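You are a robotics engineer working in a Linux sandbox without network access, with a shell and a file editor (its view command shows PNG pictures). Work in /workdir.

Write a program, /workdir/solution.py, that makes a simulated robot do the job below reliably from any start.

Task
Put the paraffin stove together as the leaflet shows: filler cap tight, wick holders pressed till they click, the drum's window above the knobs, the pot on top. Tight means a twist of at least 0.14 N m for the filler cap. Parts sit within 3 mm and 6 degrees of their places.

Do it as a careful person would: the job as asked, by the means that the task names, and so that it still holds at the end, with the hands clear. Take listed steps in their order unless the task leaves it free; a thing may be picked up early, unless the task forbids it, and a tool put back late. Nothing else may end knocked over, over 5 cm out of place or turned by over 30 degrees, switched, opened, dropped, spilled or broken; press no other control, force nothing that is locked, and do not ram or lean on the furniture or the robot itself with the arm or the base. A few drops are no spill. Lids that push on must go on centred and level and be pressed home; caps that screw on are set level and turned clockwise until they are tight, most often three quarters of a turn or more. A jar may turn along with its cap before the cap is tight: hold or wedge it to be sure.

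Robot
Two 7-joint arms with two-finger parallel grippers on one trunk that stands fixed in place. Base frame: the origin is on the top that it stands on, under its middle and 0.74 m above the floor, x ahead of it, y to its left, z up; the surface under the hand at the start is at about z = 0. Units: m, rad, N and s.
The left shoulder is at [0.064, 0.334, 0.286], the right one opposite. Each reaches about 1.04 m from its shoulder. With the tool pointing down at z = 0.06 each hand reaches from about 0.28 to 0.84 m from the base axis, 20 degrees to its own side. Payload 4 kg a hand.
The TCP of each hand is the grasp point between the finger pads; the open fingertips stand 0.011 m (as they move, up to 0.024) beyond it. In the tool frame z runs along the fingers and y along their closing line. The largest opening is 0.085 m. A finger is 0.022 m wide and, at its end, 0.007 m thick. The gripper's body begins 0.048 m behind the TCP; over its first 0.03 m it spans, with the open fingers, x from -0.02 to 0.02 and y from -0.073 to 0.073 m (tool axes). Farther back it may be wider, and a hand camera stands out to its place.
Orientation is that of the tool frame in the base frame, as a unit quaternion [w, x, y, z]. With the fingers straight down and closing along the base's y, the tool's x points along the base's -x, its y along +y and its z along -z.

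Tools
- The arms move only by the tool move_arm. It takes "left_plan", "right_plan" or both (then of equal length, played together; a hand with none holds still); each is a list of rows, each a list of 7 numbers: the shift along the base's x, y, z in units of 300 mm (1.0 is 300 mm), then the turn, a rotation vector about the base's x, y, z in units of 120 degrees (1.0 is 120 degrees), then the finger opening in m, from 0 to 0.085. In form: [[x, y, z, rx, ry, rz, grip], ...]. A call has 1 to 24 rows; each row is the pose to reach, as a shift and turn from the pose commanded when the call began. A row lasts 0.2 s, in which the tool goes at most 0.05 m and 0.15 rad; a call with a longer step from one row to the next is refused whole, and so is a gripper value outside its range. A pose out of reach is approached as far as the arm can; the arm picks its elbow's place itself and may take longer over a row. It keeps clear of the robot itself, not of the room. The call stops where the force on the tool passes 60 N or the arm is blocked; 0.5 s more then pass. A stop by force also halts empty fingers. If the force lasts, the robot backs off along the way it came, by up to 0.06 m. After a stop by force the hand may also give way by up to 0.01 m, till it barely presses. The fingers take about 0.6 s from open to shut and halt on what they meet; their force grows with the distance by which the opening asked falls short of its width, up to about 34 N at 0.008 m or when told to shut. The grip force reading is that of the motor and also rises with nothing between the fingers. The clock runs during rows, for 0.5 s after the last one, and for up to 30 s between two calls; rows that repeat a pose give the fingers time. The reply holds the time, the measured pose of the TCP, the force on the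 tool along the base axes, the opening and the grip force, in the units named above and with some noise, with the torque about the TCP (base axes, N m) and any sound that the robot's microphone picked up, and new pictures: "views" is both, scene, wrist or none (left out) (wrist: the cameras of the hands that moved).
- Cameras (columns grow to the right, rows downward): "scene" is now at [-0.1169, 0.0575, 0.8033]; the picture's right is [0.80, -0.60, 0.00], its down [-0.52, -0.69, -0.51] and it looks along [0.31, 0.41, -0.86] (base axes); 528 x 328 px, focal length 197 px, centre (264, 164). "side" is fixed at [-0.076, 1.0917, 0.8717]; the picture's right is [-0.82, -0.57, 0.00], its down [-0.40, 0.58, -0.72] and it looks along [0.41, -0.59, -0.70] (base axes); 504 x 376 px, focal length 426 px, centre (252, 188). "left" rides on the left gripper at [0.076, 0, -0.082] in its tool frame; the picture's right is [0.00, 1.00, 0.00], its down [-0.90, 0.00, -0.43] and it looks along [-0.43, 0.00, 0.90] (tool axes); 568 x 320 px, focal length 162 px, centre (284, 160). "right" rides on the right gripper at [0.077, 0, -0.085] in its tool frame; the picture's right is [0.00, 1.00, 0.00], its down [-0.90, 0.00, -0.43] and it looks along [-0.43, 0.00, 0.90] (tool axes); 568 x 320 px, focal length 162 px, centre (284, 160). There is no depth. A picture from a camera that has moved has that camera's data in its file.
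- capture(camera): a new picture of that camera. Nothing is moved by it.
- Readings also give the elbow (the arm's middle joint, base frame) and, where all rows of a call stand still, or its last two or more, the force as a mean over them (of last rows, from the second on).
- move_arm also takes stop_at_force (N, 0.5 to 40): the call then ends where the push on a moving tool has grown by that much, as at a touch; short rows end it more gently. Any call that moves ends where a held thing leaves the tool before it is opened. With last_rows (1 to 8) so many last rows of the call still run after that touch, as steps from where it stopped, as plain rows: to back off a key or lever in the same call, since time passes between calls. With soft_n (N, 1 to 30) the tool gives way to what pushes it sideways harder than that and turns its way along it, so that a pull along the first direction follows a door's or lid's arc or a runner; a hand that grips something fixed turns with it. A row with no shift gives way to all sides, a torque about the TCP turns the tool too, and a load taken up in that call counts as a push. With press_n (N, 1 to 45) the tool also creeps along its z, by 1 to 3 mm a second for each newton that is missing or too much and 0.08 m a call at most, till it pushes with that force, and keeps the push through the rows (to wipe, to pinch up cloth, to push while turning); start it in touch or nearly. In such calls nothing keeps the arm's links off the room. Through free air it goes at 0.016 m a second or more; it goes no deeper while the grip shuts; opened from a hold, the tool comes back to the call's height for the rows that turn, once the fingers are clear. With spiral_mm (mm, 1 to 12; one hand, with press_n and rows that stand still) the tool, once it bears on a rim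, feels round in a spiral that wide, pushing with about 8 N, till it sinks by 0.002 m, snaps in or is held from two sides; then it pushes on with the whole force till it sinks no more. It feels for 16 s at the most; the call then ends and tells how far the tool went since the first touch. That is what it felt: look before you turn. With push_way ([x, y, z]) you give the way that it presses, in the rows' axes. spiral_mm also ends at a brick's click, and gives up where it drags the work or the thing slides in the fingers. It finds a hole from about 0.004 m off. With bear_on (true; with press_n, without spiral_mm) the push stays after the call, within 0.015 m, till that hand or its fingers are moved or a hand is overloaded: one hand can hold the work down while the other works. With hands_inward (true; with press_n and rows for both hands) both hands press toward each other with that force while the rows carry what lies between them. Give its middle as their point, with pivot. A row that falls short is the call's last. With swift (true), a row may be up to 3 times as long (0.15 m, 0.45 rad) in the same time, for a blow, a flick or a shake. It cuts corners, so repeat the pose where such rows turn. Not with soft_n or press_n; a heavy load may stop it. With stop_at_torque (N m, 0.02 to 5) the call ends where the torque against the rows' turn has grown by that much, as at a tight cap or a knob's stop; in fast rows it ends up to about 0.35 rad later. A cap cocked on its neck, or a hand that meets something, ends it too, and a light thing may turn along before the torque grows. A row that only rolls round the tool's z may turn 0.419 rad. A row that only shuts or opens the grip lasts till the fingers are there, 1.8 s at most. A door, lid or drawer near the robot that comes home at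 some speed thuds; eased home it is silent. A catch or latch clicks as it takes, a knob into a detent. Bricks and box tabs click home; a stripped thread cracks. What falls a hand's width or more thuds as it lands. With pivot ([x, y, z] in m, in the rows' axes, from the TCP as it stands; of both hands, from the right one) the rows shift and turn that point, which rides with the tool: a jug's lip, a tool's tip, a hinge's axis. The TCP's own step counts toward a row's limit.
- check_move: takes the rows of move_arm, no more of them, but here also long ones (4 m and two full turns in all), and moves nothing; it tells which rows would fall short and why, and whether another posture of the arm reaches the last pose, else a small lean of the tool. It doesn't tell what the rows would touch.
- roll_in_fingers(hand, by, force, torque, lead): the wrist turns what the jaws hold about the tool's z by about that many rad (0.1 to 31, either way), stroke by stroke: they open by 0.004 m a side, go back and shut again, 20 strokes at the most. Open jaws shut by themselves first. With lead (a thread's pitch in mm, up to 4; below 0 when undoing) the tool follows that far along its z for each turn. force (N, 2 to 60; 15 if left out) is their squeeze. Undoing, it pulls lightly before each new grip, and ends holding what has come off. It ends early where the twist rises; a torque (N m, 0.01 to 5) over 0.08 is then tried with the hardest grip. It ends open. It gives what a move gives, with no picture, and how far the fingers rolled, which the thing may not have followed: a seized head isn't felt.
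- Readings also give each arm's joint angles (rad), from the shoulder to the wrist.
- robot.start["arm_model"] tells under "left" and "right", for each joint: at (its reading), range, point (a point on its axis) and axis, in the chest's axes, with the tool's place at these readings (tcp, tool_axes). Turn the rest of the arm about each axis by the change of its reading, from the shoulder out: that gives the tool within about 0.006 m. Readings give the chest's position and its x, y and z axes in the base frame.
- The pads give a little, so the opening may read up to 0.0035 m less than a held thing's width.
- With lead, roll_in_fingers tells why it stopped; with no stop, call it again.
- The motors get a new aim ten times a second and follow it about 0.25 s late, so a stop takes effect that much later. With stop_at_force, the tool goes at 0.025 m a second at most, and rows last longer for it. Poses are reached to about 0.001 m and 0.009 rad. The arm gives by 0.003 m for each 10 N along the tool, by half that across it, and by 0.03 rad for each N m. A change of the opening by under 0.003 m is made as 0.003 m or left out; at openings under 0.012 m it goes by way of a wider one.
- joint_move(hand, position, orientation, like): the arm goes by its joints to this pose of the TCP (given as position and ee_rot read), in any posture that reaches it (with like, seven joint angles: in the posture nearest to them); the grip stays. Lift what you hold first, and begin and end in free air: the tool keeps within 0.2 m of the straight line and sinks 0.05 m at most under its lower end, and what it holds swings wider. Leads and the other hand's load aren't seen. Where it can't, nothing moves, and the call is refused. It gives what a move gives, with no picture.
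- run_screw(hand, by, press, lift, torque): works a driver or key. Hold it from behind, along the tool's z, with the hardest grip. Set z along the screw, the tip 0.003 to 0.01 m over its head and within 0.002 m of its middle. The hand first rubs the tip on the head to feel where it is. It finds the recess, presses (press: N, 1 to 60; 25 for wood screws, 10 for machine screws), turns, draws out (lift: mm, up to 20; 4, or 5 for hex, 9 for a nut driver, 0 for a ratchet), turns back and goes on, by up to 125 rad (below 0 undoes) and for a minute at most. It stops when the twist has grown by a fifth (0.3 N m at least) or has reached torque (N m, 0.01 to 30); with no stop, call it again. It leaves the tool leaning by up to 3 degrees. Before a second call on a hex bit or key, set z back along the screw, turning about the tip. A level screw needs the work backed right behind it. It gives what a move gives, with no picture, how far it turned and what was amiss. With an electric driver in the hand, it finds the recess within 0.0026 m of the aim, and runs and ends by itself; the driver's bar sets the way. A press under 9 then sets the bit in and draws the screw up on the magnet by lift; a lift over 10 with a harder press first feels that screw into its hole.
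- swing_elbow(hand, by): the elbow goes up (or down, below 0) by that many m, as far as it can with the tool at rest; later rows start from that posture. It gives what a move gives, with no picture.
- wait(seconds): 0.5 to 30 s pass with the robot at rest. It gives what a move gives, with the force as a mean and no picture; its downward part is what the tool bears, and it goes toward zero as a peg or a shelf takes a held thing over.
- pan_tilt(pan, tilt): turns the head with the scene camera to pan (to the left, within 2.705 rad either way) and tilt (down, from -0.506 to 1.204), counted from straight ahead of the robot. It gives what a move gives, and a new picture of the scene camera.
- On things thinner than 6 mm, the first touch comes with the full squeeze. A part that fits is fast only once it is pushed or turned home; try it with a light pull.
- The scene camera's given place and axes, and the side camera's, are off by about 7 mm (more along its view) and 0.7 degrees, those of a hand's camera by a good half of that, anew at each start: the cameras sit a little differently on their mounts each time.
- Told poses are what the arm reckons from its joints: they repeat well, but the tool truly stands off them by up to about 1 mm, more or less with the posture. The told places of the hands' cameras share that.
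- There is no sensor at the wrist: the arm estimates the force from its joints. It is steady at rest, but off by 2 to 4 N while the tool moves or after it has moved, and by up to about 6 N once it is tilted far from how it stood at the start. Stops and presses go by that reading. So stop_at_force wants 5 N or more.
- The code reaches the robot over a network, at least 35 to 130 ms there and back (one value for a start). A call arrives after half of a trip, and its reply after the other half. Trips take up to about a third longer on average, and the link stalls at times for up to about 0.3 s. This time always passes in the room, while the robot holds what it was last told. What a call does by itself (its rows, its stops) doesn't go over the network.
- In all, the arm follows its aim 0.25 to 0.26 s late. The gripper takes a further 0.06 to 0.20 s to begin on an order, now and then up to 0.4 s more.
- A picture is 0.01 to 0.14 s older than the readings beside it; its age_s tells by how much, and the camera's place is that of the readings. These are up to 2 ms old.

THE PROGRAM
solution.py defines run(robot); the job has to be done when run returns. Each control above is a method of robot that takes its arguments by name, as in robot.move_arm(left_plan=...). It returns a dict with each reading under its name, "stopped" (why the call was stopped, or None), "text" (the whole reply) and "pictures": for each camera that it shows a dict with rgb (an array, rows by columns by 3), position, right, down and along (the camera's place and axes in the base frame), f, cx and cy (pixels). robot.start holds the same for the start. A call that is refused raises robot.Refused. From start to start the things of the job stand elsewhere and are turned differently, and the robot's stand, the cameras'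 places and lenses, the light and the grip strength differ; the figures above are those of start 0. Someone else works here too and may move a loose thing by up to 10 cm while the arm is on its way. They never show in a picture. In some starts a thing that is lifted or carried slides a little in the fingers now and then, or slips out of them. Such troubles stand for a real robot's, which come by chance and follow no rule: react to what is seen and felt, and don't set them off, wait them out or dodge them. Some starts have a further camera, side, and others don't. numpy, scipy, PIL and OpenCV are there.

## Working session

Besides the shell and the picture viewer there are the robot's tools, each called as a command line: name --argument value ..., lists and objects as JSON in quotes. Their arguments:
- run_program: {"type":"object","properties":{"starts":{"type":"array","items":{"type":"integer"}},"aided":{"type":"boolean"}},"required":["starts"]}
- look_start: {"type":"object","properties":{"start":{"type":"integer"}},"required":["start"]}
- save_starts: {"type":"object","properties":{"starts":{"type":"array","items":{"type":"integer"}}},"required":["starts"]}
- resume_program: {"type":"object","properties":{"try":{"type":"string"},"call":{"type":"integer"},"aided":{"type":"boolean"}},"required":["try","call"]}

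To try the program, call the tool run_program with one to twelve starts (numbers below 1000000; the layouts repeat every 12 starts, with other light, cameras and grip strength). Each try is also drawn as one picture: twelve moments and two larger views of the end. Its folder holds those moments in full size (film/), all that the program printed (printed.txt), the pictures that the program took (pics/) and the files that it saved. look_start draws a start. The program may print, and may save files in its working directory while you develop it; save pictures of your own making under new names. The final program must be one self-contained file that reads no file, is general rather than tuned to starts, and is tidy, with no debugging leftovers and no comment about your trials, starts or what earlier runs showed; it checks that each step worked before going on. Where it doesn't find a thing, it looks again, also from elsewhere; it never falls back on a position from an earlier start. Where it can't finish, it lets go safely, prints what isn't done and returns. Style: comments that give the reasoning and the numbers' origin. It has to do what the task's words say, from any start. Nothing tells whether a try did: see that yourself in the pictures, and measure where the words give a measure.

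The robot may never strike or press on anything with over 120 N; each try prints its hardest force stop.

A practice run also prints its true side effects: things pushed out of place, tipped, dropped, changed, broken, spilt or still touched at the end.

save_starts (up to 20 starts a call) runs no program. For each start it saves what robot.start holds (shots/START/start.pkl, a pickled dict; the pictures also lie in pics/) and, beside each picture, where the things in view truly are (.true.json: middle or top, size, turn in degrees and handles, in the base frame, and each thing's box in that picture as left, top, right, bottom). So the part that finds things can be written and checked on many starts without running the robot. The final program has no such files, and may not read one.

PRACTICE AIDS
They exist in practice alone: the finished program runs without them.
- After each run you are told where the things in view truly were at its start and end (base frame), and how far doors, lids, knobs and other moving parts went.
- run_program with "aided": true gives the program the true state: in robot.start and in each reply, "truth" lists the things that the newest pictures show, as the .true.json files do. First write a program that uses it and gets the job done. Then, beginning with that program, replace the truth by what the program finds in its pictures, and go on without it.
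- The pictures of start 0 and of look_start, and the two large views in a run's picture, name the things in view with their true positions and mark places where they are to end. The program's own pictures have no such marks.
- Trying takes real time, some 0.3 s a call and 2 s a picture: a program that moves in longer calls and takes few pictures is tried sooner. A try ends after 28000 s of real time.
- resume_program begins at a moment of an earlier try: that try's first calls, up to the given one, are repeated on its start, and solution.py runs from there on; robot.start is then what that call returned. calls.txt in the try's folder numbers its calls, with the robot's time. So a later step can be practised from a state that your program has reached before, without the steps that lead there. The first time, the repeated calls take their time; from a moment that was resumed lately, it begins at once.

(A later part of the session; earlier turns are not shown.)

```bash
cd /workdir; sed -n 380,720p src/c_job.py; cat src/d_dev.py; cat x_drop2.py; cat x_room.py
```

```text
                base.pose = kept        # measured from above it is surer than from between the fingers
                return choice
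            crowded = self.room.cost(hand, part.pose @ grasp, grip.opening, HOVER) > cost + 12
            if seen and free and not crowded and moved < (0.0025 if stage else 0.005):
                stage += 1
                continue
            if stage:
                hand.rise(before[2, 3] + grasp[2, 3] + HOVER - hand.pose[2, 3])
            if not seen:
                self.seek(base)
            if not (seen and free) and norm(part.place - before[:3, 3]) < 0.004:        # the grasp is to blame
                self.room.failures.append((hand.name, before @ grasp))
            if part.kind == "drum" and (moved > 0.012 or not seen):
                self.find_window(part, yaw_of(part.pose) - np.pi / 2)
            if moved > 0.01 or crowded or not (seen and free):
                choice = None
            stage = 0
        raise Trouble(f"the fingers could not be brought round the {part.kind}")

    def shut_on(self, part):
        """Shuts the fingers, and backs off unless they read the part's width."""
        hand, grip = self.hand, GRIPS[part.kind]
        hand.grip(0.0)
        # Leaning fingers wedge between the grate's spokes farther out.
        if hand.gap < grip.width / 2 or abs(hand.gap - grip.width) > (0.012 if part.kind == "grate" else 0.004):
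            gap = hand.gap
            self.room.failures.append((hand.name, hand.pose))
            hand.grip(grip.opening)
            hand.rise()
            raise Trouble(f"the fingers shut to {gap:.4f} m, which is not the {part.kind}'s width")

    def take(self, part, where):
        """Picks a part up, held so that it can be seated; for the drum that needs the window's place.

        A part that has fallen over is only stood up, to be taken anew.
        """
        def planner():
            return self.plan(part, self.berth(part) if part.fallen else self.seat(part.kind, where))

        if part.kind == "drum" and part.grounded:
            self.use(planner()[1])
            away = self.hand.shoulder - part.place
            self.find_window(part, np.arctan2(away[1], away[0]))
        _, hand, grasp = self.approach(part, planner)
        self.shut_on(part)
        berth = self.berth(part) if part.fallen else None
        if part.grounded and not part.fallen:
            part.home = part.place
        part.attach(hand)
        part.local[1, 3] = inv(grasp)[1, 3]     # the fingers have centred it between them
        if part.kind == "grate":                # and set the grate square to themselves
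            part.local = inv(GRIPS[part.kind].poses([0])[0, 0])
        hand.held = part
        hand.rise(step=0.025)
        if berth is not None:
            self.put_back(berth)
            raise Trouble(f"the {part.kind} had fallen over and has been set down anew")

    # ------------------------------------------------ seating

    def aim(self, part, where):
        """Carries the held part to just over its seat; returns the tool pose at which it is home.

        Part and tank are measured in one picture, so that the camera's error falls out: first
        well over the stove, then 0.006 m over the entry, till two such measures agree.
        """
        hand, grip = self.hand, GRIPS[part.kind]
        top = max(t.place[2] + t.shape.height for t in riders(self.tank, self.things))
        high = (grip.entry + 0.04 if part.kind == "filler cap" else top + 0.03) - grip.seat
        low = grip.entry + 0.006 - grip.seat
        turns = SPINS[::round(PERIOD.get(part.kind, YAWS[1]) / YAWS[1])]
        turn, height = None, high
        for _ in range(10):
            goals = self.seat(part.kind, where) @ turns @ inv(part.local)
            if turn is None:
                cost = (self.room.cost(hand, goals, grip.width + 0.012, high)
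                        + 0.15 * np.abs(hand.twist(goals) - hand.twist()))
                turn = cost.argmin()
                log("put", round(float(cost.min()), 1), "twist", round(float(hand.twist(goals[turn])), 1), quiet=cost.min() < 6)  #DEV
                if cost.min() > 30:
                    raise Trouble(f"the {part.kind} can't be seated as it is held")
                self.room.go(hand, raised(goals[turn], high))
            elif height == low and hand.lower(raised(goals[turn], low)) > 0.003:
                self.put_back()
                raise Trouble(f"the {part.kind} met something above its seat")
            else:
                hand.shift(raised(goals[turn], height))
            view = hand.view()
            kept = part.local  #DEV
            follow_held(part, self.things, view, hand.pose @ pose(grip.lead * UP))
            log("hold", [round(float(s), 2) for s, _ in DEV["options"]], np.round(1000 * (part.local - kept)[:3, 3], 1), np.round(np.degrees(turn_of(part.local @ inv(kept))), 1), truth_error(part), truth_local(part), quiet=norm(part.local - kept) < 0.04 and norm((part.local - kept)[:3, 3]) < 0.002 and truth_size(part) < 2)  #DEV
            brass = part.kind in ("wick holder", "filler cap")      # small and shiny, they show fewer edges
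            if support([part], self.things, [view]) < (0.3 if brass else 0.45):
                self.put_back()
                raise Trouble(f"the {part.kind} has come askew in the fingers")
            if not self.track(self.tank, view):
                hand.shift(raised(goals[turn], high + 0.08))
                if not self.track(self.tank, hand.view()):
                    raise Trouble("the tank is not where it was")
                turn, height = None, high
                continue
            goal = self.seat(part.kind, where) @ turns[turn] @ inv(part.local)
            change = norm(apply(goal, part.local[:3, 3]) - apply(goals[turn], part.local[:3, 3]))
            if change > 0.004:      # the tank or the part has moved: rise and aim anew
                if height == low:
                    hand.rise(high - low)
                turn, height = (None if change > 0.015 else turn), high
            elif height == high:
                height = low
                if not hand.reaches(goal):
                    self.room.failures.append((hand.name, goal))
                    turn, height = None, high
            else:
                if norm((goal - hand.pose)[:2, 3]) > 0.0006:
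                    hand.shift(raised(goal, low))
                return goal
        raise Trouble(f"the {part.kind} could not be brought over its seat")

    def click_home(self):
        """Presses a held wick holder, harder each time, till it clicks; push fits take up to 30 N."""
        hand = self.hand
        for force in (28, 34, 42):
            hand.move([hand.pose], rest=14, press_n=force, push_way=[0, 0, -1])
            clicked = "snap" in str(hand.reply.get("heard"))
            if clicked:
                break
        hand.move([hand.pose], rest=4, press_n=4, push_way=[0, 0, -1])     # eases off, so that the arm won't spring
        return clicked

    def put(self, part, where, feel):
        """Seats the held part and lets go; with `feel` it feels round for the way in if it meets a rim.

        It is sent 0.008 m past its seat, so that the touch, and not the model, ends the move.
        """
        hand, grip = self.hand, GRIPS[part.kind]
        goal = self.aim(part, where)
        # A holder is in once it is 4 mm down its tube; the rest go all the way by themselves.
        allowed = grip.entry - grip.seat - 0.004 if part.kind == "wick holder" else 0.003
        left = hand.lower(raised(goal, -0.008)) - 0.008
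        if left > allowed:      # the force reading may have stopped it for nothing
            left = hand.lower(raised(goal, -0.008)) - 0.008
        if left > allowed and feel and part.kind != "pot":
            hand.move([hand.pose], press_n=12, push_way=[0, 0, -1], spiral_mm=4)
            left = hand.pose[2, 3] - goal[2, 3]
        log("down", part.kind, "left %.1f" % (1000 * left), "off", np.round(1000 * (hand.pose - goal)[:2, 3], 1), quiet=(0.006 < left < 0.012 if part.kind == "wick holder" else abs(left) < 0.0015))  #DEV
        clicked = part.kind != "wick holder" or left <= allowed and self.click_home()
        if left > allowed or not clicked:
            hand.rise(grip.entry - grip.seat + 0.02)
            raise Trouble(f"the {part.kind} did not go home")
        self.let_go()
        part.pose = upright([*part.place[:2], grip.seat], yaw_of(part.pose))
        part.attach(self.tank)

    def let_go(self):
        """Opens just enough to clear the part, as its neighbours are near, and rises."""
        hand = self.hand
        part, hand.held = hand.held, None
        part.attach(None)
        hand.grip(GRIPS[part.kind].loose)
        hand.rise()

    def put_back(self, berth=None):
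        """Sets the held part down on its tray; if the hand can't get there, where it is.

        It may hang lower than is thought, so it is carried high.
        """
        hand, part, high = self.hand, self.hand.held, 2 * HOVER
        hand.rise()
        berth = self.berth(part) if berth is None else berth
        goals = berth @ SPINS @ inv(part.local)
        cost = self.room.cost(hand, goals, GRIPS[part.kind].opening, high) + slant(goals)
        with suppress(Trouble):
            self.room.go(hand, raised(goals[(cost + 0.15 * np.abs(hand.twist(goals) - hand.twist())).argmin()], high))
        if hand.held:
            hand.lower(raised(hand.pose, -part.lowest - 0.008))
            self.let_go()
            part.pose = upright([*part.place[:2], TRAY_FLOOR], yaw_of(part.pose))

    def fault(self, part, where, view):
        """Measures a part on the stove; tells what is amiss unless it is within 3 mm and 4 degrees.

        The task allows 6 degrees; 2 are left for the measure's error.  The camera looks aslant,
        so a part that sits too high shows as standing aside.
        """
        self.track(self.tank, view)
        kept = part.local
        fit(part, self.things, [view], [0.002, 0.002, 0, 0, 0, 0.02 * (part.kind in PERIOD)])
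        off = inv(self.seat(part.kind, where)) @ part.pose
        turned = abs(wrap(yaw_of(off), PERIOD[part.kind])) if part.kind in PERIOD else 0
        log("inspect", part.kind, np.round(1000 * off[:2, 3], 1), "turn %.1f" % np.degrees(turned), round(support([part], self.things, [view]), 2), truth_error(part), quiet=norm(off[:2, 3]) < 0.0018 and turned < 0.035 and truth_size(part) < 1.5)  #DEV
        show(view, riders(self.tank, self.things), self.things, "inspect")  #DEV
        if not plausible(part, self.things, [view], 0.35):
            part.local = kept
            return f"the {part.kind} is not seen on its seat"
        if norm(off[:2, 3]) > 0.003 or turned > rad(4):
            return f"the {part.kind} sits {1000 * norm(off[:2, 3]):.1f} mm and {np.degrees(turned):.0f} degrees off"
        return None

    def inspect(self, part, where):
        """Checks a seated part, in doubt by a second look; one that is amiss is left to be taken again."""
        if part.kind == "drum":
            kept, known = part.local, self.window_seen
            self.find_window(part, yaw_of(self.tank.pose) - np.pi / 2)
            if known and not self.window_seen:      # bare wall all round bears out what was seen before
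                part.local = kept
        fault = (self.fault(part, where, self.hand.view())
                 and self.fault(part, where, self.look(part.place + part.shape.height * UP, 0.15)))
        if fault and part.kind == "wick holder":    # it has clicked, so it is home and must not be pulled at
            part.local = pose(where + GRIPS[part.kind].seat * UP)
        elif fault:
            part.attach(None)
            raise Trouble(fault)

    def plan_stroke(self, cap):
        """The cost, hand, tool pose in the cap's frame and clockwise turn (30 to 120 degrees) of the best stroke."""
        grasps = GRIPS[cap.kind].poses(LEANS)
        options = []
        for hand in self.hands:
            cost = self.room.cost(hand, cap.pose @ grasps, GRIPS[cap.kind].loose, HOVER)
            for steps in (3, 6, 9, 12):
                worst = np.max([np.roll(cost, k, axis=1) for k in range(steps + 1)], axis=0)
                total = worst + (LEANS[:, None] / rad(15)) ** 2 + 24 / steps + 1.5 * (hand is not self.hand)
                row, yaw = np.unravel_index(total.argmin(), total.shape)
                options.append((total.min(), hand, grasps[row, yaw], steps * YAWS[1]))
        return min(options, key=lambda option: option[0])

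    def stroke(self, cap, grasp, sweep, steps=1, **options):
        """Grips the filler cap, turns it clockwise in so many steps, lets go and turns back.

        Returns whether the turn was stopped, and the most twist that the cap bore at rest.  The
        reading drifts by about 0.1 N m, so the higher of two with open fingers is taken off.
        """
        hand, axis, step = self.hand, cap.pose, sweep / steps
        hand.shift(axis @ grasp)
        idle, readings = hand.torque, []
        self.shut_on(cap)
        for k in range(steps):
            angles = step * (k + eased(step / ROW_TURN))
            stopped = hand.move([axis @ upright(-PITCH * a * UP, -a) @ grasp for a in angles], **options)
            readings.append(hand.torque)
        angle = -yaw_of(hand.pose @ inv(axis @ grasp))
        hand.grip(GRIPS[cap.kind].loose)
        borne = max(readings) - max(idle, hand.torque)
        holding = (idle, readings, hand.torque)  #DEV
        self.screwed += angle
        cap.local = upright(NECK + (GRIPS[cap.kind].seat - PITCH * min(self.screwed, THREAD)) * UP)
        hand.move([axis @ upright((0, 0, 0), -a) @ grasp for a in angle * (1 - eased(angle / ROW_TURN))])
        log("  turn", round(np.degrees(angle)), round(np.degrees(self.screwed)), bool(stopped), holding, round(borne, 2), truth_yaw(cap), truth_error(self.tank), quiet=not stopped and borne < 0.1)  #DEV
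        return stopped, borne

    def tighten(self, cap):
        """Screws the filler cap down till its thread is run in and it is measured to be tight.

        Long strokes end at a rise of the torque, but that reading wanders while the arm moves.
        So the proof is a short twist that is held.  Past about 0.4 N m the pads just slip, which
        spares the thread; as they slip the twist comes and goes, so it is read every 4 degrees.
        The tank is watched after each stroke, in case it turns along.
        """
        cap.local = upright(NECK + cap.local[2, 3] * UP)
        _, hand, grasp, sweep = self.approach(cap, lambda: self.plan_stroke(cap))
        probe, jams, limit = self.screwed > THREAD, 0, max(self.screwed, THREAD) + rad(200)
        while self.screwed < limit and jams < 4:
            if probe:
                borne = self.stroke(cap, grasp, rad(20), steps=5)[1]
                if borne >= TIGHT and self.screwed > THREAD + rad(10):
                    hand.rise()
                    return
                jams += borne >= TIGHT
                probe = borne >= TIGHT / 2
            else:
                probe = self.stroke(cap, grasp, sweep, stop_at_torque=0.3)[0]
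            probe = probe or self.screwed > THREAD - rad(10)
            before = cap.place
            if not self.track(self.tank, hand.view()) or norm(cap.place - before) > 0.004:
                hand.rise()
                raise Trouble("the tank has moved")
        self.room.failures.append((hand.name, hand.pose))       # in another posture the torque may read better
        hand.rise()
        raise Trouble("the filler cap " + ("jams" if jams else "does not get tight"))

    # ------------------------------------------------ the whole

    def mount(self, kind, where):
        """Takes the handiest part of a kind, seats it and checks it; after a trouble it goes on from what is left."""
        while self.missing:     # only with all parts found is it sure that none is taken for another
            self.missing[0].pose = self.tank.pose
            self.seek(self.missing[0])
        free = [t for t in self.things if t.kind == kind and t not in self.done]
        part = min(free, key=lambda t: self.plan(t, self.seat(kind, where))[0])
        for attempt in range(10):
            try:
                if attempt and attempt % 2 == 0 and self.hand.held:     # a new hold may do better
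                    self.put_back()
                if part.parent is None:
                    if attempt and part.grounded:
                        self.seek(part)
                    self.take(part, where)
                if part.parent is self.hand:
                    self.put(part, where, feel=attempt > 0)
                if kind != "filler cap" or not self.screwed:
                    self.inspect(part, where)
                if kind == "filler cap":
                    self.tighten(part)
                self.done.append(part)
                self.room.failures.clear()
                return
            except Trouble as trouble:
                print(f"Trying again: {trouble}.")
                show(self.hand.view(), [part], self.things, "trouble"); log("TROUBLE", trouble, truth_error(part))  #DEV
        raise Trouble(f"the {kind} could not be put in place")

    def leave(self):
        """Sets down what is still held, and takes the hands clear."""
        for hand in self.hands:
            try:
                if hand.held:
                    self.put_back()
                self.park(hand)
            except Trouble as trouble:
                print(f"While taking the {hand.name} hand away: {trouble}.")


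def run(robot):
    """Does the job, or as much of it as works, and leaves the hands empty and clear."""
    robot = Spy(robot)  #DEV
    job = Job(robot)
    try:
        job.survey()
        for kind, where in STEPS:
            if ONLY and kind not in ONLY: continue  #DEV
            job.mount(kind, where)
        print("The stove is together.")
    except Trouble as trouble:
        print(f"Stopped: {trouble}. Not done:", ", ".join(kind for kind, _ in STEPS[len(job.done):]))
    job.leave()
    dev_end(job)  #DEV


# ---------------------------------------------------------------- DEV ONLY
import pickle, time, os
DEV = dict(t=0, truth=[], n=0, ims=[], t0=time.time(), calls=0)
np.set_printoptions(suppress=True, linewidth=200, legacy="1.25")
def log(*a, quiet=False):
    s = "%6.1f c%d " % (DEV["t"], DEV["calls"]) + " ".join(map(str, a))
    open("log.txt", "a").write(("~" if quiet else " ") + s + "\n")
class Spy:
    def __init__(s, r): s.r, s.start, s.Refused = r, r.start, r.Refused
    def __getattr__(s, name):
        def f(**k):
            DEV["calls"] += 1
            rep = getattr(s.r, name)(**k)
            DEV["t"] = rep.get("time", DEV["t"])
            open("replies.txt", "a").write("== c%d %s %s\n%s\n" % (DEV["calls"], name, {a: b for a, b in k.items() if "plan" not in a}, rep["text"]))
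            if rep.get("truth"): DEV["truth"] = rep["truth"]
            if rep.get("heard"): log("HEARD", rep["heard"], quiet="press_n" in k and rep["heard"] in ("snap", ["snap"]))
            if name == "check_move" and "in reach" not in rep["text"]: log("CHECK", rep["text"][:300].replace("\n", "; "))
            return rep
        return f
def log_move(h, goal, options):
    r = h.reply; e = 1000 * (h.pose - goal)[:3, 3]
    odd = bool(r["stopped"]) and not options or (not options and norm(e) > 3)
    log("move", h.name[0], np.round(h.pose[:3, 3], 3), "err", np.round(e, 1), "F", r[h.name + "_contact_force"], "gap", h.gap, "q", np.round(h.joints, 1), "dq %.2f" % np.abs(wrap(h.joints - h.posture(h.pose)[2])).max(), options or "", (r["stopped"] or "")[:150], quiet=not odd)
def truth_error(t):
    c = apply(t.pose, np.array([0.033, -0.0066, 0.039]) if t.kind == "tank" else t.shape.height / 2 * UP)
    L = [x for x in DEV["truth"] if x["name"].endswith(t.kind)]
    if not L: return ""
    x = min(L, key=lambda x: norm(c - x["centre"]))
    DEV["x"] = x
    return "T%s" % np.round(1000 * (c - x["centre"]), 1) + (" yaw %.1f" % np.degrees(wrap(yaw_of(t.pose) - rad(x["yaw"]), PERIOD[t.kind])) if t.kind in PERIOD else "") + (" tilt %s" % x["tilt"] if x["tilt"] else "")
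def truth_size(t):
    if not truth_error(t): return 0
    c = apply(t.pose, np.array([0.033, -0.0066, 0.039]) if t.kind == "tank" else t.shape.height / 2 * UP)
    return max(1000 * norm(c - DEV["x"]["centre"]), DEV["x"]["tilt"] / 1.5)
def truth_local(t):
    return "L%s" % np.round(1000 * apply(inv(t.parent.pose), np.array(DEV["x"]["centre"])), 1) if truth_error(t) else ""
def truth_yaw(t):
    return "yaw %s z %s" % (DEV["x"]["yaw"], DEV["x"]["foot_top_z"][0]) if truth_error(t) else ""
def show(view, group, things, tag):
    DEV["n"] += 1; s = 2
    im = cv2.resize(np.clip(255 * (view.rgb / 255) ** 0.85, 0, 255).astype(np.uint8)[:, :, ::-1], None, fx=s, fy=s, interpolation=cv2.INTER_CUBIC)
    e = Edges(view, group, things, spacing=3)
    if len(e.points):
        o, g = e.match(2.5)
        for u, a, b in zip(e.pixels, o, g):
            cv2.circle(im, tuple(np.round(((u + 0.5) * s - 0.5) * 16).astype(int)), 12, (0, 0, 255) if abs(a) < 0.9 and b > 7 else (255, 0, 255), -1, cv2.LINE_AA, 4)
    os.makedirs("o", exist_ok=True)
    name = "o/%03d_%s" % (DEV["n"], tag.replace(" ", ""))
    cv2.imwrite(name + ".jpg", im); log("pic", name, quiet=True)
    pickle.dump(dict(rgb=view.rgb.astype(np.float16), f=view.f, centre=view.centre, base=view.base, mount=view.hand.mount, open=view.open > 0.5, gap=view.hand.gap,
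        things=[(t.kind, t.pose, "hand" if isinstance(t.parent, Hand) else t.parent and "tank", t in group) for t in things], truth=DEV["truth"]), open(name + ".pkl", "wb"))
def show_map(job):
    h = job.room.heights; im = cv2.applyColorMap((h / 0.3 * 255).astype(np.uint8), cv2.COLORMAP_VIRIDIS); im = cv2.resize(im, None, fx=3, fy=3, interpolation=0)
    for t in job.things:
        for x, y, _, r, _, _ in t.shape.solids:
            p = (apply(t.pose, np.array([x, y, 0])) - job.room.CORNER) / 0.01 * 3; cv2.circle(im, (int(p[1]), int(p[0])), int(r * 300), (0, 0, 255), 1)
    cv2.imwrite("map.png", im[::-1, ::-1])
def dev_end(job):
    log("END real %.0f s, cpu %.0f s" % (time.time() - DEV["t0"], time.process_time()))

import random
SPILL = {"filler cap": 1, "wick holder": 2, "flame cap": 2, "pot": 1}
def spill(job, part):
    hand = job.hand
    a = rad(random.uniform(75, 100))
    base = hand.pose
    goals = np.array([pose(base[:3, 3]) @ pose(turn=a * radial(w)) @ pose(turn=turn_of(base)) for w in rad(np.arange(0, 360, 30) + random.uniform(0, 30))])
    for dz in (-0.02, 0, 0.02, 0.04, 0.06):
        c = job.room.cost(hand, raised(goals, dz), 0.06, 0.05) + np.random.uniform(0, 3, len(goals))
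        if c.min() < 8: break
    g = raised(goals[c.argmin()], dz)
    log("SPILL", part.kind, round(np.degrees(a)), dz, round(c.min(), 1))
    job.room.go(hand, raised(g, 0.05))
    hand.move(line(hand.pose, g), stop_at_force=12)
    held, hand.held = hand.held, None
    hand.grip(OPEN); hand.rise(0.07); hand.held = held
    hand.grip(0)
_take = Job.take
def take(job, part, where):
    _take(job, part, where)
    if SPILL.get(part.kind, 0) > 0:
        SPILL[part.kind] -= 1
        spill(job, part)
Job.take = take

def run(robot):
    robot = Spy(robot)
    job = Job(robot)
    job.survey()
    start = {k: v for k, v in robot.start.items()}
    pickle.dump(dict(start=start, heights=job.room.heights, things=[(t.kind, t.pose) for t in job.things], trays=job.trays, hand=job.hand.name), open("room.pkl", "wb"))
```

```bash
cd /workdir; ls runs | tail -20; for k in 0 1 11 2; do echo "=== $k"; grep -v '^~' runs/032_start$k/log.txt | cut -c1-200 | head -40; grep trays runs/032_start$k/log.txt; done
```

```text
029_start87
029_start88
030_start0
030_start4
030_start79
031_start0
031_start4
031_start79
032_start0
032_start1
032_start10
032_start11
032_start2
032_start3
032_start4
032_start5
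032_start6
032_start7
032_start8
032_start9
=== 0
   48.9 c23 mount [ 0.0846  0.0044 -0.092 ] 0.92
   48.9 c23 trays [[0.38, 0.14], [0.43, 0.81]]
  104.5 c46 look [0.612 0.255 0.   ] 0.3 8.5
   48.9 c23 trays [[0.38, 0.14], [0.43, 0.81]]
=== 1
   45.2 c20 mount [ 0.0769  0.0018 -0.0887] 0.79
   45.2 c20 trays [[0.37, 0.13], [0.39, 0.82]]
   45.2 c20 trays [[0.37, 0.13], [0.39, 0.82]]
=== 11
   53.0 c22 mount [ 0.0741 -0.0027 -0.087 ] 0.85
   53.0 c22 trays [[0.41, 0.45], [0.33, -0.22]]
   77.5 c33 found wick holder [ 0.183 -0.194  0.006] 0.82 T[0.9 4.  0. ]
   77.5 c33 found wick holder [ 0.191 -0.124  0.006] 0.81 T[1.9 3.6 0. ]
   77.5 c33 found wick holder [ 0.175 -0.263  0.006] 0.77 T[-0.2  3.7  0. ]
   77.5 c33 found filler cap [ 0.202 -0.326  0.006] 0.91 T[-2.6  2.4 -0.5]
  100.6 c42 found drum [0.414 0.48  0.006] 0.63 T[ 1.6 -3.9  0. ] yaw 46.0
   53.0 c22 trays [[0.41, 0.45], [0.33, -0.22]]
=== 2
   43.2 c18 mount [ 0.0758  0.0054 -0.0812] 0.8
   43.2 c18 trays [[0.37, 0.36], [0.32, -0.31]]
   43.2 c18 trays [[0.37, 0.36], [0.32, -0.31]]
```

```bash
cd /workdir; cat lg.sh ed.py dv.py mont.py pm.py | head -150; nproc; free -g
```

```text
#!/bin/bash
# lg.sh run-number [grep -v pattern]
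f=$(ls -d /workdir/runs/*_start$1 | tail -1)/log.txt
grep -v '^~' $f | grep -vE "${2:-XXXX}" | sed -E 's/ +/ /g; s/\[ /[/g; s/ \]/]/g; s/\[-?0\. -?0\. -?0\.\] \[-?0\. -?0\. -?0\.\]/same/' | cut -c1-170
class F:
    def __init__(s,p): s.p='/workdir/src/'+p; s.t=open(s.p).read()
    def sub(s,old,new,all=False):
        assert s.t.count(old)==1 or all and old in s.t, (s.t.count(old),old)
        s.t=s.t.replace(old,new)
    def between(s,a,b,new):
        assert s.t.count(a)==1,(s.t.count(a),a)
        i=s.t.index(a); j=s.t.index(b,i) if b else len(s.t)
        s.t=s.t[:i]+new+s.t[j:]
    def save(s): open(s.p,'w').write(s.t)
"dev helpers for the vision module"
import pickle,glob,sys
DEV={}
exec(open('/workdir/src/a_vision.py').read())
from mont import mont
class H:
    def __init__(s,mount): s.mount=mount; s.calibrated=True
def rd_pose(rd,h):
    q=rd[h+'_ee_rot'];T=np.eye(4);T[:3,:3]=Rotation.from_quat(q[1:]+q[:1]).as_matrix();T[:3,3]=rd[h+'_position'];return T
def loadv(pat,hand):
    out=[]
    for f in sorted(glob.glob(pat)):
        d=pickle.load(open(f,'rb'));h='left' if '_left_' in f else 'right'
        hand.pose=rd_pose(d['read'],h);hand.gap=d['read'][h+'_finger_gap']
        if hand.mount is None: hand.mount=inv(hand.pose)@told_pose(d['pic'])
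        v=View(d['pic'],hand);v.name=f;v.raw=d['pic']['rgb'];out.append(v)
    return out
def draw(view,group,things,size=400,mask=False,text=''):
    e=Edges(view,group,things)
    if len(e.points)==0 : return np.zeros((size,size,3),np.uint8)
    lo,hi=e.pixels.min(0),e.pixels.max(0);c=(lo+hi)/2;half=max((hi-lo).max()/2*1.15+6,20);s=size/2/half
    M=np.array([[s,0,size/2-s*c[0]],[0,s,size/2-s*c[1]]])
    src=np.clip(255*(view.rgb/255)**0.8,0,255)
    if mask: src=src+(1-view.open[...,None])*np.array([0,0,70])
    im=np.ascontiguousarray(np.clip(cv2.warpAffine(src,M,(size,size),flags=cv2.INTER_CUBIC),0,255).astype(np.uint8)[:,:,::-1])
    o,g=e.match(2.5)
    for u,a,b in zip(e.pixels,o,g):
        p=M@np.r_[u,1];cv2.circle(im,tuple(np.round(p*16).astype(int)),16,(0,0,255) if abs(a)<0.9 and b>7 else (255,0,255),-1,cv2.LINE_AA,4)
    cv2.putText(im,text,(3,14),0,0.45,(0,255,255),1)
    return im
def loadp(f):
    "a view and the things from a dev-run pickle"
    d=pickle.load(open(f,'rb'));v=View.__new__(View)
    v.rgb=d['rgb'].astype(np.float32);v.f=d['f'];v.centre=d['centre'];v.base=d['base'];v.open=d['open'].astype(np.float32);v.masks={}
    h=H(d['mount']);h.pose=d['base'];h.gap=d['gap'];v.hand=h;v.truth=d['truth'];v.name=f
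    things=[Thing(k,T) for k,T,_,_ in d['things']]
    for t,(k,T,p,g) in zip(things,d['things']):
        if p=='tank': t.attach(things[0])
        if p=='hand': t.attach(h)
    v.group=[t for t,x in zip(things,d['things']) if x[3]]
    return v,things
np.set_printoptions(suppress=True,linewidth=200,precision=4,legacy='1.25')
import sys,cv2,numpy as np
def mont(files,out,cols=2,scale=1.0,crop=None,labels=True):
    ims=[]
    for f in files:
        im=cv2.imread(f) if isinstance(f,str) else f
        if im is None: im=np.zeros((10,10,3),np.uint8)
        if crop: im=im[crop[1]:crop[3],crop[0]:crop[2]]
        im=cv2.resize(im,None,fx=scale,fy=scale,interpolation=cv2.INTER_CUBIC)
        if labels and isinstance(f,str): cv2.putText(im,f[-28:],(3,14),0,0.45,(0,255,255),1)
        ims.append(im)
    h=max(i.shape[0] for i in ims); w=max(i.shape[1] for i in ims)
    rows=(len(ims)+cols-1)//cols
    M=np.zeros((rows*h,cols*w,3),np.uint8)
    for k,i in enumerate(ims):
        M[k//cols*h:k//cols*h+i.shape[0],k%cols*w:k%cols*w+i.shape[1]]=i
    cv2.imwrite(out,M)
if __name__=='__main__':
    out,cols,scale=sys.argv[1],int(sys.argv[2]),float(sys.argv[3])
    fs=sys.argv[4:];crop=None
    if ',' in fs[0]: crop=[int(x) for x in fs[0].split(',')]; fs=fs[1:]
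    mont(fs,out,cols,scale,crop)
import sys,os,re
def pm(run):
    calls=[l.split() for l in open(run+'/calls.txt')]
    cap=[(int(c[0]),float(c[1])) for c in calls if c[3] in('capture','pan_tilt')]
    pics=sorted([p for p in os.listdir(run+'/pics') if p.endswith('png') and not p.startswith('000')],key=lambda p:int(p.split('_')[0]))
    return list(zip(cap,pics))
if __name__=='__main__':
    a,b=int(sys.argv[2]),int(sys.argv[3])
    print(' '.join(sys.argv[1]+'/pics/'+p for (c,t),p in pm(sys.argv[1]) if a<=c<=b))
2
               total        used        free      shared  buff/cache   available
Mem:               3           0           3           0           0           3
Swap:              0           0           0
```

```bash
cd /workdir; for k in 0 1 11; do echo "=== $k"; grep -E "found|look |trays" runs/032_start$k/log.txt | cut -c1-150; done; for k in 0 1 2 3 4 5 6 7 8 9 10 11; do tail -1 runs/032_start$k/log.txt | cut -c1-30; done
```

```text
=== 0
~  25.2 c9 look [0.345 0.44  0.058] 0.3 0.0
~  29.6 c12 look [0.343 0.473 0.058] 0.28 0.2
~  33.7 c14 look [0.351 0.47  0.058] 0.17 0.2
~  36.1 c16 look [0.351 0.47  0.058] 0.17 0.2
~  46.2 c21 look [0.351 0.47  0.058] 0.28 0.2
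   48.9 c23 trays [[0.38, 0.14], [0.43, 0.81]]
~  48.9 c23 look [0.38 0.14 0.  ] 0.3 0.1
~  52.8 c25 look [0.38 0.14 0.  ] 0.3 0.1
~  56.1 c27 found pot [0.404 0.108 0.006] 0.91 T[-0.6  0.1  0. ]
~  56.1 c27 found flame cap [0.308 0.157 0.006] 0.76 T[ 0.6  0.8 -0.9]
~  56.1 c27 found flame cap [0.312 0.226 0.006] 0.83 T[ 1.1  1.  -0.9]
~  56.1 c27 found flame cap [0.303 0.087 0.006] 0.66 T[ 0.   1.1 -0.9]
~  56.1 c27 found wick holder [0.228 0.092 0.006] 0.81 T[-1.  2.  0.]
~  56.1 c27 found wick holder [0.233 0.162 0.006] 0.82 T[0.6 1.7 0. ]
~  56.1 c27 found wick holder [0.237 0.231 0.006] 0.78 T[1.3 2.4 0. ]
~  56.1 c27 found filler cap [0.259 0.031 0.006] 0.91 T[-1.1  0.2 -0.5]
~  56.1 c27 look [0.43 0.81 0.  ] 0.3 0.1
~  67.8 c30 look [0.43 0.81 0.  ] 0.3 0.1
~  72.5 c33 found grate [0.29  0.738 0.006] 0.83 T[-0.6  0.9  0. ] yaw -0.9
~  72.5 c33 look [0.277 0.153 0.   ] 0.3 0.2
~  85.0 c37 look [0.277 0.153 0.   ] 0.3 0.2
~  88.8 c39 look [0.436 0.835 0.   ] 0.3 0.1
~ 100.0 c43 look [0.436 0.835 0.   ] 0.3 0.1
  104.5 c46 look [0.612 0.255 0.   ] 0.3 8.5
~ 121.1 c52 look [0.612 0.255 0.   ] 0.3 3.3
~ 131.5 c55 look [0.691 0.596 0.   ] 0.3 1.2
~ 143.3 c60 look [0.691 0.596 0.   ] 0.3 5.7
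~ 152.6 c65 look [0.101 0.733 0.   ] 0.3 0.2
~ 159.2 c68 look [0.101 0.733 0.   ] 0.3 0.1
~ 162.8 c70 look [0.022 0.392 0.   ] 0.3 5.0
~ 167.2 c72 look [0.022 0.392 0.   ] 0.3 5.6
=== 1
~  22.3 c8 look [0.315 0.43  0.058] 0.3 0.9
~  26.2 c10 look [0.316 0.473 0.058] 0.28 0.2
~  30.8 c12 look [0.315 0.471 0.058] 0.17 0.2
~  33.3 c14 look [0.315 0.471 0.058] 0.17 0.2
~  40.7 c17 look [0.315 0.471 0.058] 0.28 0.2
   45.2 c20 trays [[0.37, 0.13], [0.39, 0.82]]
~  45.2 c20 look [0.37 0.13 0.  ] 0.3 0.1
~  49.0 c22 look [0.37 0.13 0.  ] 0.3 0.1
~  52.2 c24 found pot [0.403 0.108 0.006] 0.87 T[-0.3  0.1  0. ]
~  52.2 c24 found flame cap [0.302 0.219 0.006] 0.74 T[ 0.6 -0.3 -0.9]
~  52.2 c24 found flame cap [0.302 0.149 0.006] 0.64 T[ 0.2  0.3 -0.9]
~  52.2 c24 found flame cap [0.303 0.079 0.006] 0.58 T[ 0.   0.3 -0.9]
~  52.2 c24 found wick holder [0.227 0.078 0.006] 0.68 T[-0.8  0.   0. ]
~  52.2 c24 found wick holder [0.226 0.148 0.006] 0.68 T[-0.7  0.3  0. ]
~  52.2 c24 found wick holder [0.225 0.219 0.006] 0.59 T[-0.6  0.5  0. ]
~  52.2 c24 found filler cap [0.263 0.02  0.006] 0.85 T[-1.2 -1.  -0.5]
~  52.2 c24 look [0.39 0.82 0.  ] 0.3 0.1
~  67.1 c27 look [0.39 0.82 0.  ] 0.3 0.1
~  72.6 c30 found grate [0.268 0.723 0.006] 0.72 T[-0.3  0.1  0. ] yaw -0.1
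~  72.6 c30 look [0.288 0.147 0.   ] 0.3 0.1
~  81.6 c33 look [0.288 0.147 0.   ] 0.3 0.1
~  87.0 c36 look [0.345 0.845 0.   ] 0.3 0.1
~  97.1 c39 look [0.345 0.845 0.   ] 0.3 0.1
~ 102.1 c42 found drum [0.392 0.842 0.006] 0.93 T[0.2 0.2 0. ] yaw 33.0
=== 11
~  28.1 c9 look [0.325 0.1   0.058] 0.3 0.1
~  33.9 c11 look [0.269 0.128 0.058] 0.28 0.2
~  37.5 c13 look [0.266 0.129 0.058] 0.17 0.2
~  41.2 c16 look [0.266 0.129 0.058] 0.17 0.2
~  49.1 c19 look [0.267 0.13  0.058] 0.28 0.2
   53.0 c22 trays [[0.41, 0.45], [0.33, -0.22]]
~  53.0 c22 look [0.41 0.45 0.  ] 0.3 0.1
~  58.2 c24 look [0.41 0.45 0.  ] 0.3 0.1
~  61.4 c26 found grate [0.263 0.397 0.006] 0.76 T[-1.9  2.3  0. ] yaw -0.8
~  61.4 c26 look [ 0.33 -0.22  0.  ] 0.3 0.1
~  74.0 c31 look [ 0.33 -0.22  0.  ] 0.3 0.1
~  77.5 c33 found pot [ 0.352 -0.256  0.006] 0.91 T[ 0.1 -0.3  0. ]
~  77.5 c33 found flame cap [ 0.258 -0.203  0.006] 0.8 T[ 0.8  2.3 -0.9]
~  77.5 c33 found flame cap [ 0.25  -0.272  0.006] 0.74 T[-0.4  2.1 -0.9]
~  77.5 c33 found flame cap [ 0.266 -0.134  0.006] 0.78 T[ 1.8  2.2 -0.9]
   77.5 c33 found wick holder [ 0.183 -0.194  0.006] 0.82 T[0.9 4.  0. ]
   77.5 c33 found wick holder [ 0.191 -0.124  0.006] 0.81 T[1.9 3.6 0. ]
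   77.5 c33 found wick holder [ 0.175 -0.263  0.006] 0.77 T[-0.2  3.7  0. ]
   77.5 c33 found filler cap [ 0.202 -0.326  0.006] 0.91 T[-2.6  2.4 -0.5]
~  77.5 c33 look [ 0.307 -0.192  0.   ] 0.3 0.1
~  84.5 c35 look [ 0.307 -0.192  0.   ] 0.3 0.1
~  88.1 c37 look [0.222 0.503 0.   ] 0.3 0.2
~  96.3 c40 look [0.222 0.503 0.   ] 0.3 0.2
  100.6 c42 found drum [0.414 0.48  0.006] 0.63 T[ 1.6 -3.9  0. ] yaw 46.0
~ 168.3 c73 move l [0.035 0.45
~ 102.1 c42 found drum [0.392 
~  62.1 c27 found filler cap [
~  91.3 c39 found drum [0.428 
~  71.5 c31 found filler cap [
~  71.8 c31 found drum [0.409 
~  66.6 c29 found drum [0.454 
~  66.4 c28 found filler cap [
~  70.0 c30 found drum [0.403 
~  66.9 c27 found drum [0.405 
~  83.2 c35 found drum [0.357 
  100.6 c42 found drum [0.414 
```

```bash
cd /workdir; ls runs/032_start0/pics | head -50; cat runs/032_start0/calls.txt | sed -n 26,45p | cut -c1-100; for d in runs/0[23][0-9]_start*; do if [ -f $d/log.txt ]; then n=$(grep -E "look |found drum" $d/log.txt | grep -n "found drum" | head -1 | cut -d: -f1); s=$(grep "found drum" $d/log.txt | head -1 | awk '{print $0}' | cut -c1-80); echo "$d $n $s"; fi; done | tail -60
```

```text
000_left.json
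000_left.png
000_right.json
000_right.png
000_scene.json
000_scene.png
000_side.json
000_side.png
011_scene.json
011_scene.png
012_scene.json
012_scene.png
015_left.json
015_left.png
018_left.json
018_left.png
020_left.json
020_left.png
026_left.json
026_left.png
029_left.json
029_left.png
031_left.json
031_left.png
034_left.json
034_left.png
038_left.json
038_left.png
042_left.json
042_left.png
048_left.json
048_left.png
051_left.json
051_left.png
056_left.json
056_left.png
060_left.json
060_left.png
068_left.json
068_left.png
072_left.json
072_left.png
078_left.json
078_left.png
084_left.json
084_left.png
088_left.json
088_left.png
090_left.json
090_left.png
26 56.1 s move_arm
27 56.1 s capture
28 65.8 s move_arm
29 67.8 s move_arm
30 67.8 s capture
31 71.3 s move_arm
32 72.5 s swing_elbow
33 72.6 s capture
34 76.4 s swing_elbow
35 81.9 s move_arm
36 85.0 s move_arm
37 85.1 s capture
38 88.8 s move_arm
39 88.9 s capture
40 96.3 s move_arm
41 97.7 s swing_elbow
42 100.0 s move_arm
43 100.0 s capture
44 103.6 s move_arm
45 104.5 s swing_elbow
runs/020_start11 14    95.9 c43 found drum [0.414 0.481 0.006] 0.69 T[ 1.9 -2.6  0. ] yaw 46.0
runs/020_start12 10 ~  65.8 c31 found drum [0.426 0.844 0.006] 0.96 T[0.4 0.3 0. ] yaw 38.0
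runs/020_start13  
runs/020_start14  
runs/020_start15 10 ~  69.6 c31 found drum [0.427 0.841 0.006] 0.97 T[0.2 0.1 0. ] yaw 45.0
runs/020_start16 8 ~  63.3 c29 found drum [ 0.883 -0.12   0.006] 0.93 T[-0.6 -0.1  0. ] yaw 143.0
runs/020_start4 8 ~  58.6 c26 found drum [ 0.883 -0.12   0.006] 0.89 T[-0.6 -0.2  0. ] yaw 143.0
runs/020_start7 8 ~  51.9 c23 found drum [0.35  0.408 0.006] 0.99 T[-0.8 -0.7  0. ] yaw 36.0
runs/021_start13 10 ~  63.9 c27 found drum [0.393 0.842 0.006] 0.96 T[0.8 0.3 0. ] yaw 33.0
runs/021_start14 10 ~  67.2 c30 found drum [0.377 0.406 0.006] 0.91 T[-0.6  1.3  0. ] yaw 44.0
runs/021_start17 10 ~  70.5 c30 found drum [0.409 0.788 0.006] 0.96 T[-0.3 -0.2  0. ] yaw 36.0
runs/021_start18 8 ~  49.9 c24 found drum [0.454 0.824 0.006] 0.97 T[0.8 0.3 0. ] yaw 43.0
runs/021_start20 10 ~  64.9 c28 found drum [0.403 0.867 0.006] 0.89 T[-0.6  0.3  0. ] yaw 28.0
runs/021_start21 10 ~  60.6 c28 found drum [0.405 0.82  0.006] 0.9 T[-1.6 -0.5  0. ] yaw 41.0
runs/021_start28 8 ~  66.8 c31 found drum [ 0.884 -0.119  0.006] 0.82 T[0.7 1.9 0. ] yaw 143.0
runs/021_start7 8 ~  51.9 c23 found drum [0.35  0.409 0.006] 0.99 T[-0.8 -0.5  0. ] yaw 36.0
runs/022_start19 8 ~  58.9 c27 found drum [0.351 0.409 0.006] 0.61 T[-0.1 -0.2  0. ] yaw 35.6
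runs/022_start22 8 ~  52.3 c23 found drum [0.356 0.849 0.006] 0.94 T[-1.2 -0.4  0. ] yaw 47.0
runs/022_start23 14 ~  98.1 c40 found drum [0.412 0.485 0.006] 0.8 T[0.4 1.4 0. ] yaw 46.0
runs/022_start26 8 ~  51.6 c23 found drum [0.378 0.405 0.006] 0.77 T[0.3 0.2 0. ] yaw 44.0
runs/022_start34 14 ~ 109.1 c43 found drum [0.357 0.85  0.006] 0.93 T[0.3 0.6 0. ] yaw 47.0
runs/022_start35 14 ~  98.7 c41 found drum [0.411 0.486 0.006] 0.77 T[-0.5  1.6  0. ] yaw 46.0
runs/022_start38 8 ~  55.8 c25 found drum [0.377 0.405 0.006] 0.97 T[-0.6  0.1  0. ] yaw 44.0
runs/022_start40 8 ~  65.8 c28 found drum [ 0.884 -0.121  0.006] 0.93 T[1.  0.2 0. ] yaw 143.0
runs/023_start41 10 ~  72.9 c31 found drum [0.409 0.788 0.006] 0.98 T[-0.4 -0.1  0. ] yaw 36.0
runs/023_start42 10 ~  69.7 c32 found drum [0.455 0.826 0.006] 0.88 T[1.5 1.8 0. ] yaw 43.0
runs/023_start43 8 ~  53.5 c24 found drum [0.351 0.409 0.006] 0.9 T[-0.5 -0.5  0. ] yaw 36.0
runs/023_start44 10 ~  64.1 c27 found drum [0.404 0.867 0.006] 0.95 T[0.3 0.1 0. ] yaw 28.0
runs/023_start45 14 ~  96.9 c40 found drum [0.407 0.821 0.006] 0.97 T[-0.3 -0.1  0. ] yaw 41.0
runs/023_start46 14 ~ 106.8 c43 found drum [0.357 0.848 0.006] 0.96 T[ 0.1 -1.1  0. ] yaw 47.0
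runs/023_start47 14 ~ 101.7 c40 found drum [0.413 0.485 0.006] 0.7 T[0.6 0.7 0. ] yaw 46.0
runs/023_start48 10 ~  71.9 c30 found drum [0.425 0.843 0.006] 0.94 T[-0.6 -0.6  0. ] yaw 38.0
runs/023_start49 10 ~  69.9 c28 found drum [0.392 0.842 0.006] 0.86 T[0.1 0.4 0. ] yaw 33.0
runs/023_start50 18 ~  96.6 c43 found drum [0.378 0.405 0.006] 0.95 T[0.1 0.1 0. ] yaw 44.0
runs/023_start51 10 ~  70.2 c31 found drum [0.426 0.841 0.006] 0.79 T[-0.6  0.2  0. ] yaw 45.0
runs/023_start52 10 ~  80.4 c32 found drum [ 0.883 -0.12   0.006] 0.96 T[-0.9  0.1  0. ] yaw 143.0
runs/028_start67 8 ~  51.4 c23 found drum [0.35  0.409 0.006] 0.91 T[-0.7 -0.1  0. ] yaw 36.0
runs/028_start70 10 ~  76.4 c32 found drum [0.357 0.849 0.006] 0.94 T[ 0.  -0.2  0. ] yaw 47.0
runs/028_start71 8 ~  62.8 c28 found drum [0.412 0.484 0.006] 0.7 T[-0.3 -0.2  0. ] yaw 46.0
runs/028_start74 10 ~  78.0 c30 found drum [0.377 0.406 0.006] 0.91 T[-0.6  1.4  0. ] yaw 44.0
runs/028_start76 8 ~  68.8 c29 found drum [ 0.883 -0.12   0.006] 0.97 T[-0.9  0.1  0. ] yaw 143.0
runs/030_start0  
runs/030_start4 8 ~  63.4 c27 found drum [ 0.883 -0.12   0.006] 0.77 T[-0.6 -0.1  0. ] yaw 143.0
runs/030_start79 8 ~  56.4 c26 found drum [0.351 0.409 0.006] 0.98 T[-0.1  0.2  0. ] yaw 36.0
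runs/031_start0 36 ~ 215.8 c100 found drum [0.427 0.845 0.006] 0.82 T[ 1.4  0.6 -0. ] yaw -64.8
runs/031_start4 8 ~  60.9 c27 found drum [ 0.883 -0.12   0.006] 0.8 T[-0.6 -0.3  0. ] yaw 143.0
runs/031_start79 8 ~  52.6 c24 found drum [0.351 0.409 0.006] 0.99 T[-0.5 -0.2  0. ] yaw 36.0
runs/032_start0  
runs/032_start1 14 ~ 102.1 c42 found drum [0.392 0.842 0.006] 0.93 T[0.2 0.2 0. ] yaw 33.0
runs/032_start10 10 ~  83.2 c35 found drum [0.357 0.849 0.006] 0.94 T[ 0.2 -0.   0. ] yaw 47.0
runs/032_start11 14   100.6 c42 found drum [0.414 0.48  0.006] 0.63 T[ 1.6 -3.9  0. ] yaw 46.0
runs/032_start2 8 ~  49.8 c22 found drum [0.378 0.405 0.006] 0.94 T[-0.  -0.3  0. ] yaw 44.0
runs/032_start3 14 ~  91.3 c39 found drum [0.428 0.842 0.006] 0.84 T[1.1 1.5 0. ] yaw 45.0
runs/032_start4 8 ~  61.4 c27 found drum [ 0.883 -0.12   0.006] 0.84 T[-0.9 -0.1  0. ] yaw 143.0
runs/032_start5 10 ~  71.8 c31 found drum [0.409 0.788 0.006] 0.94 T[0.3 0.2 0. ] yaw 36.0
runs/032_start6 10 ~  66.6 c29 found drum [0.454 0.824 0.006] 0.97 T[0.9 0.3 0. ] yaw 43.0
runs/032_start7 8 ~  53.7 c23 found drum [0.35  0.408 0.006] 0.99 T[-0.8 -0.7  0. ] yaw 36.0
runs/032_start8 10 ~  70.0 c30 found drum [0.403 0.868 0.006] 0.94 T[-0.4  0.7  0. ] yaw 28.0
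runs/032_start9 10 ~  66.9 c27 found drum [0.405 0.82  0.006] 0.88 T[-2.3 -0.6  0. ] yaw 41.0
```

```bash
cd /workdir; python3 mont.py /tmp/m.png 2 1.3 $(python3 pm.py runs/032_start0 30 43); grep -E "calibrate" runs/032_start0/log.txt | cut -c1-200; cat runs/032_start0/pics/038_left.json | head -c 600
```

```text
~  29.6 c12 calibrate 1 0.3 [-0.      0.0028 -0.0098 -0.0021  0.0028  0.0008  0.3484  0.497  -1.7892]
~  33.7 c14 calibrate 2 0.36 [ 0.0045 -0.0037 -0.0119 -0.0026  0.0036  0.0012  0.3564  0.4949 -1.7898]
~  36.1 c16 calibrate 3 0.35 [ 0.003  -0.0036 -0.0117 -0.0023  0.0081  0.0027  0.3563  0.4947 -1.7895]
~  46.2 c21 calibrate 4 0.35 [ 0.0029 -0.0033 -0.0116 -0.0021  0.007   0.0082  0.3564  0.4944 -1.7953]
~  48.9 c23 calibrate 5 0.35 [ 0.0029 -0.0032 -0.0116 -0.0021  0.0069  0.0079  0.3564  0.4944 -1.7948]
{"position": [0.4023, 0.8094, 0.2888], "right": [0.3414, -0.9399, 0.0014], "down": [-0.905, -0.3284, 0.2704], "along": [-0.2537, -0.0936, -0.9627], "f": 161.6, "cx": 284.0, "cy": 160.0, "age_s": 0.033}
```

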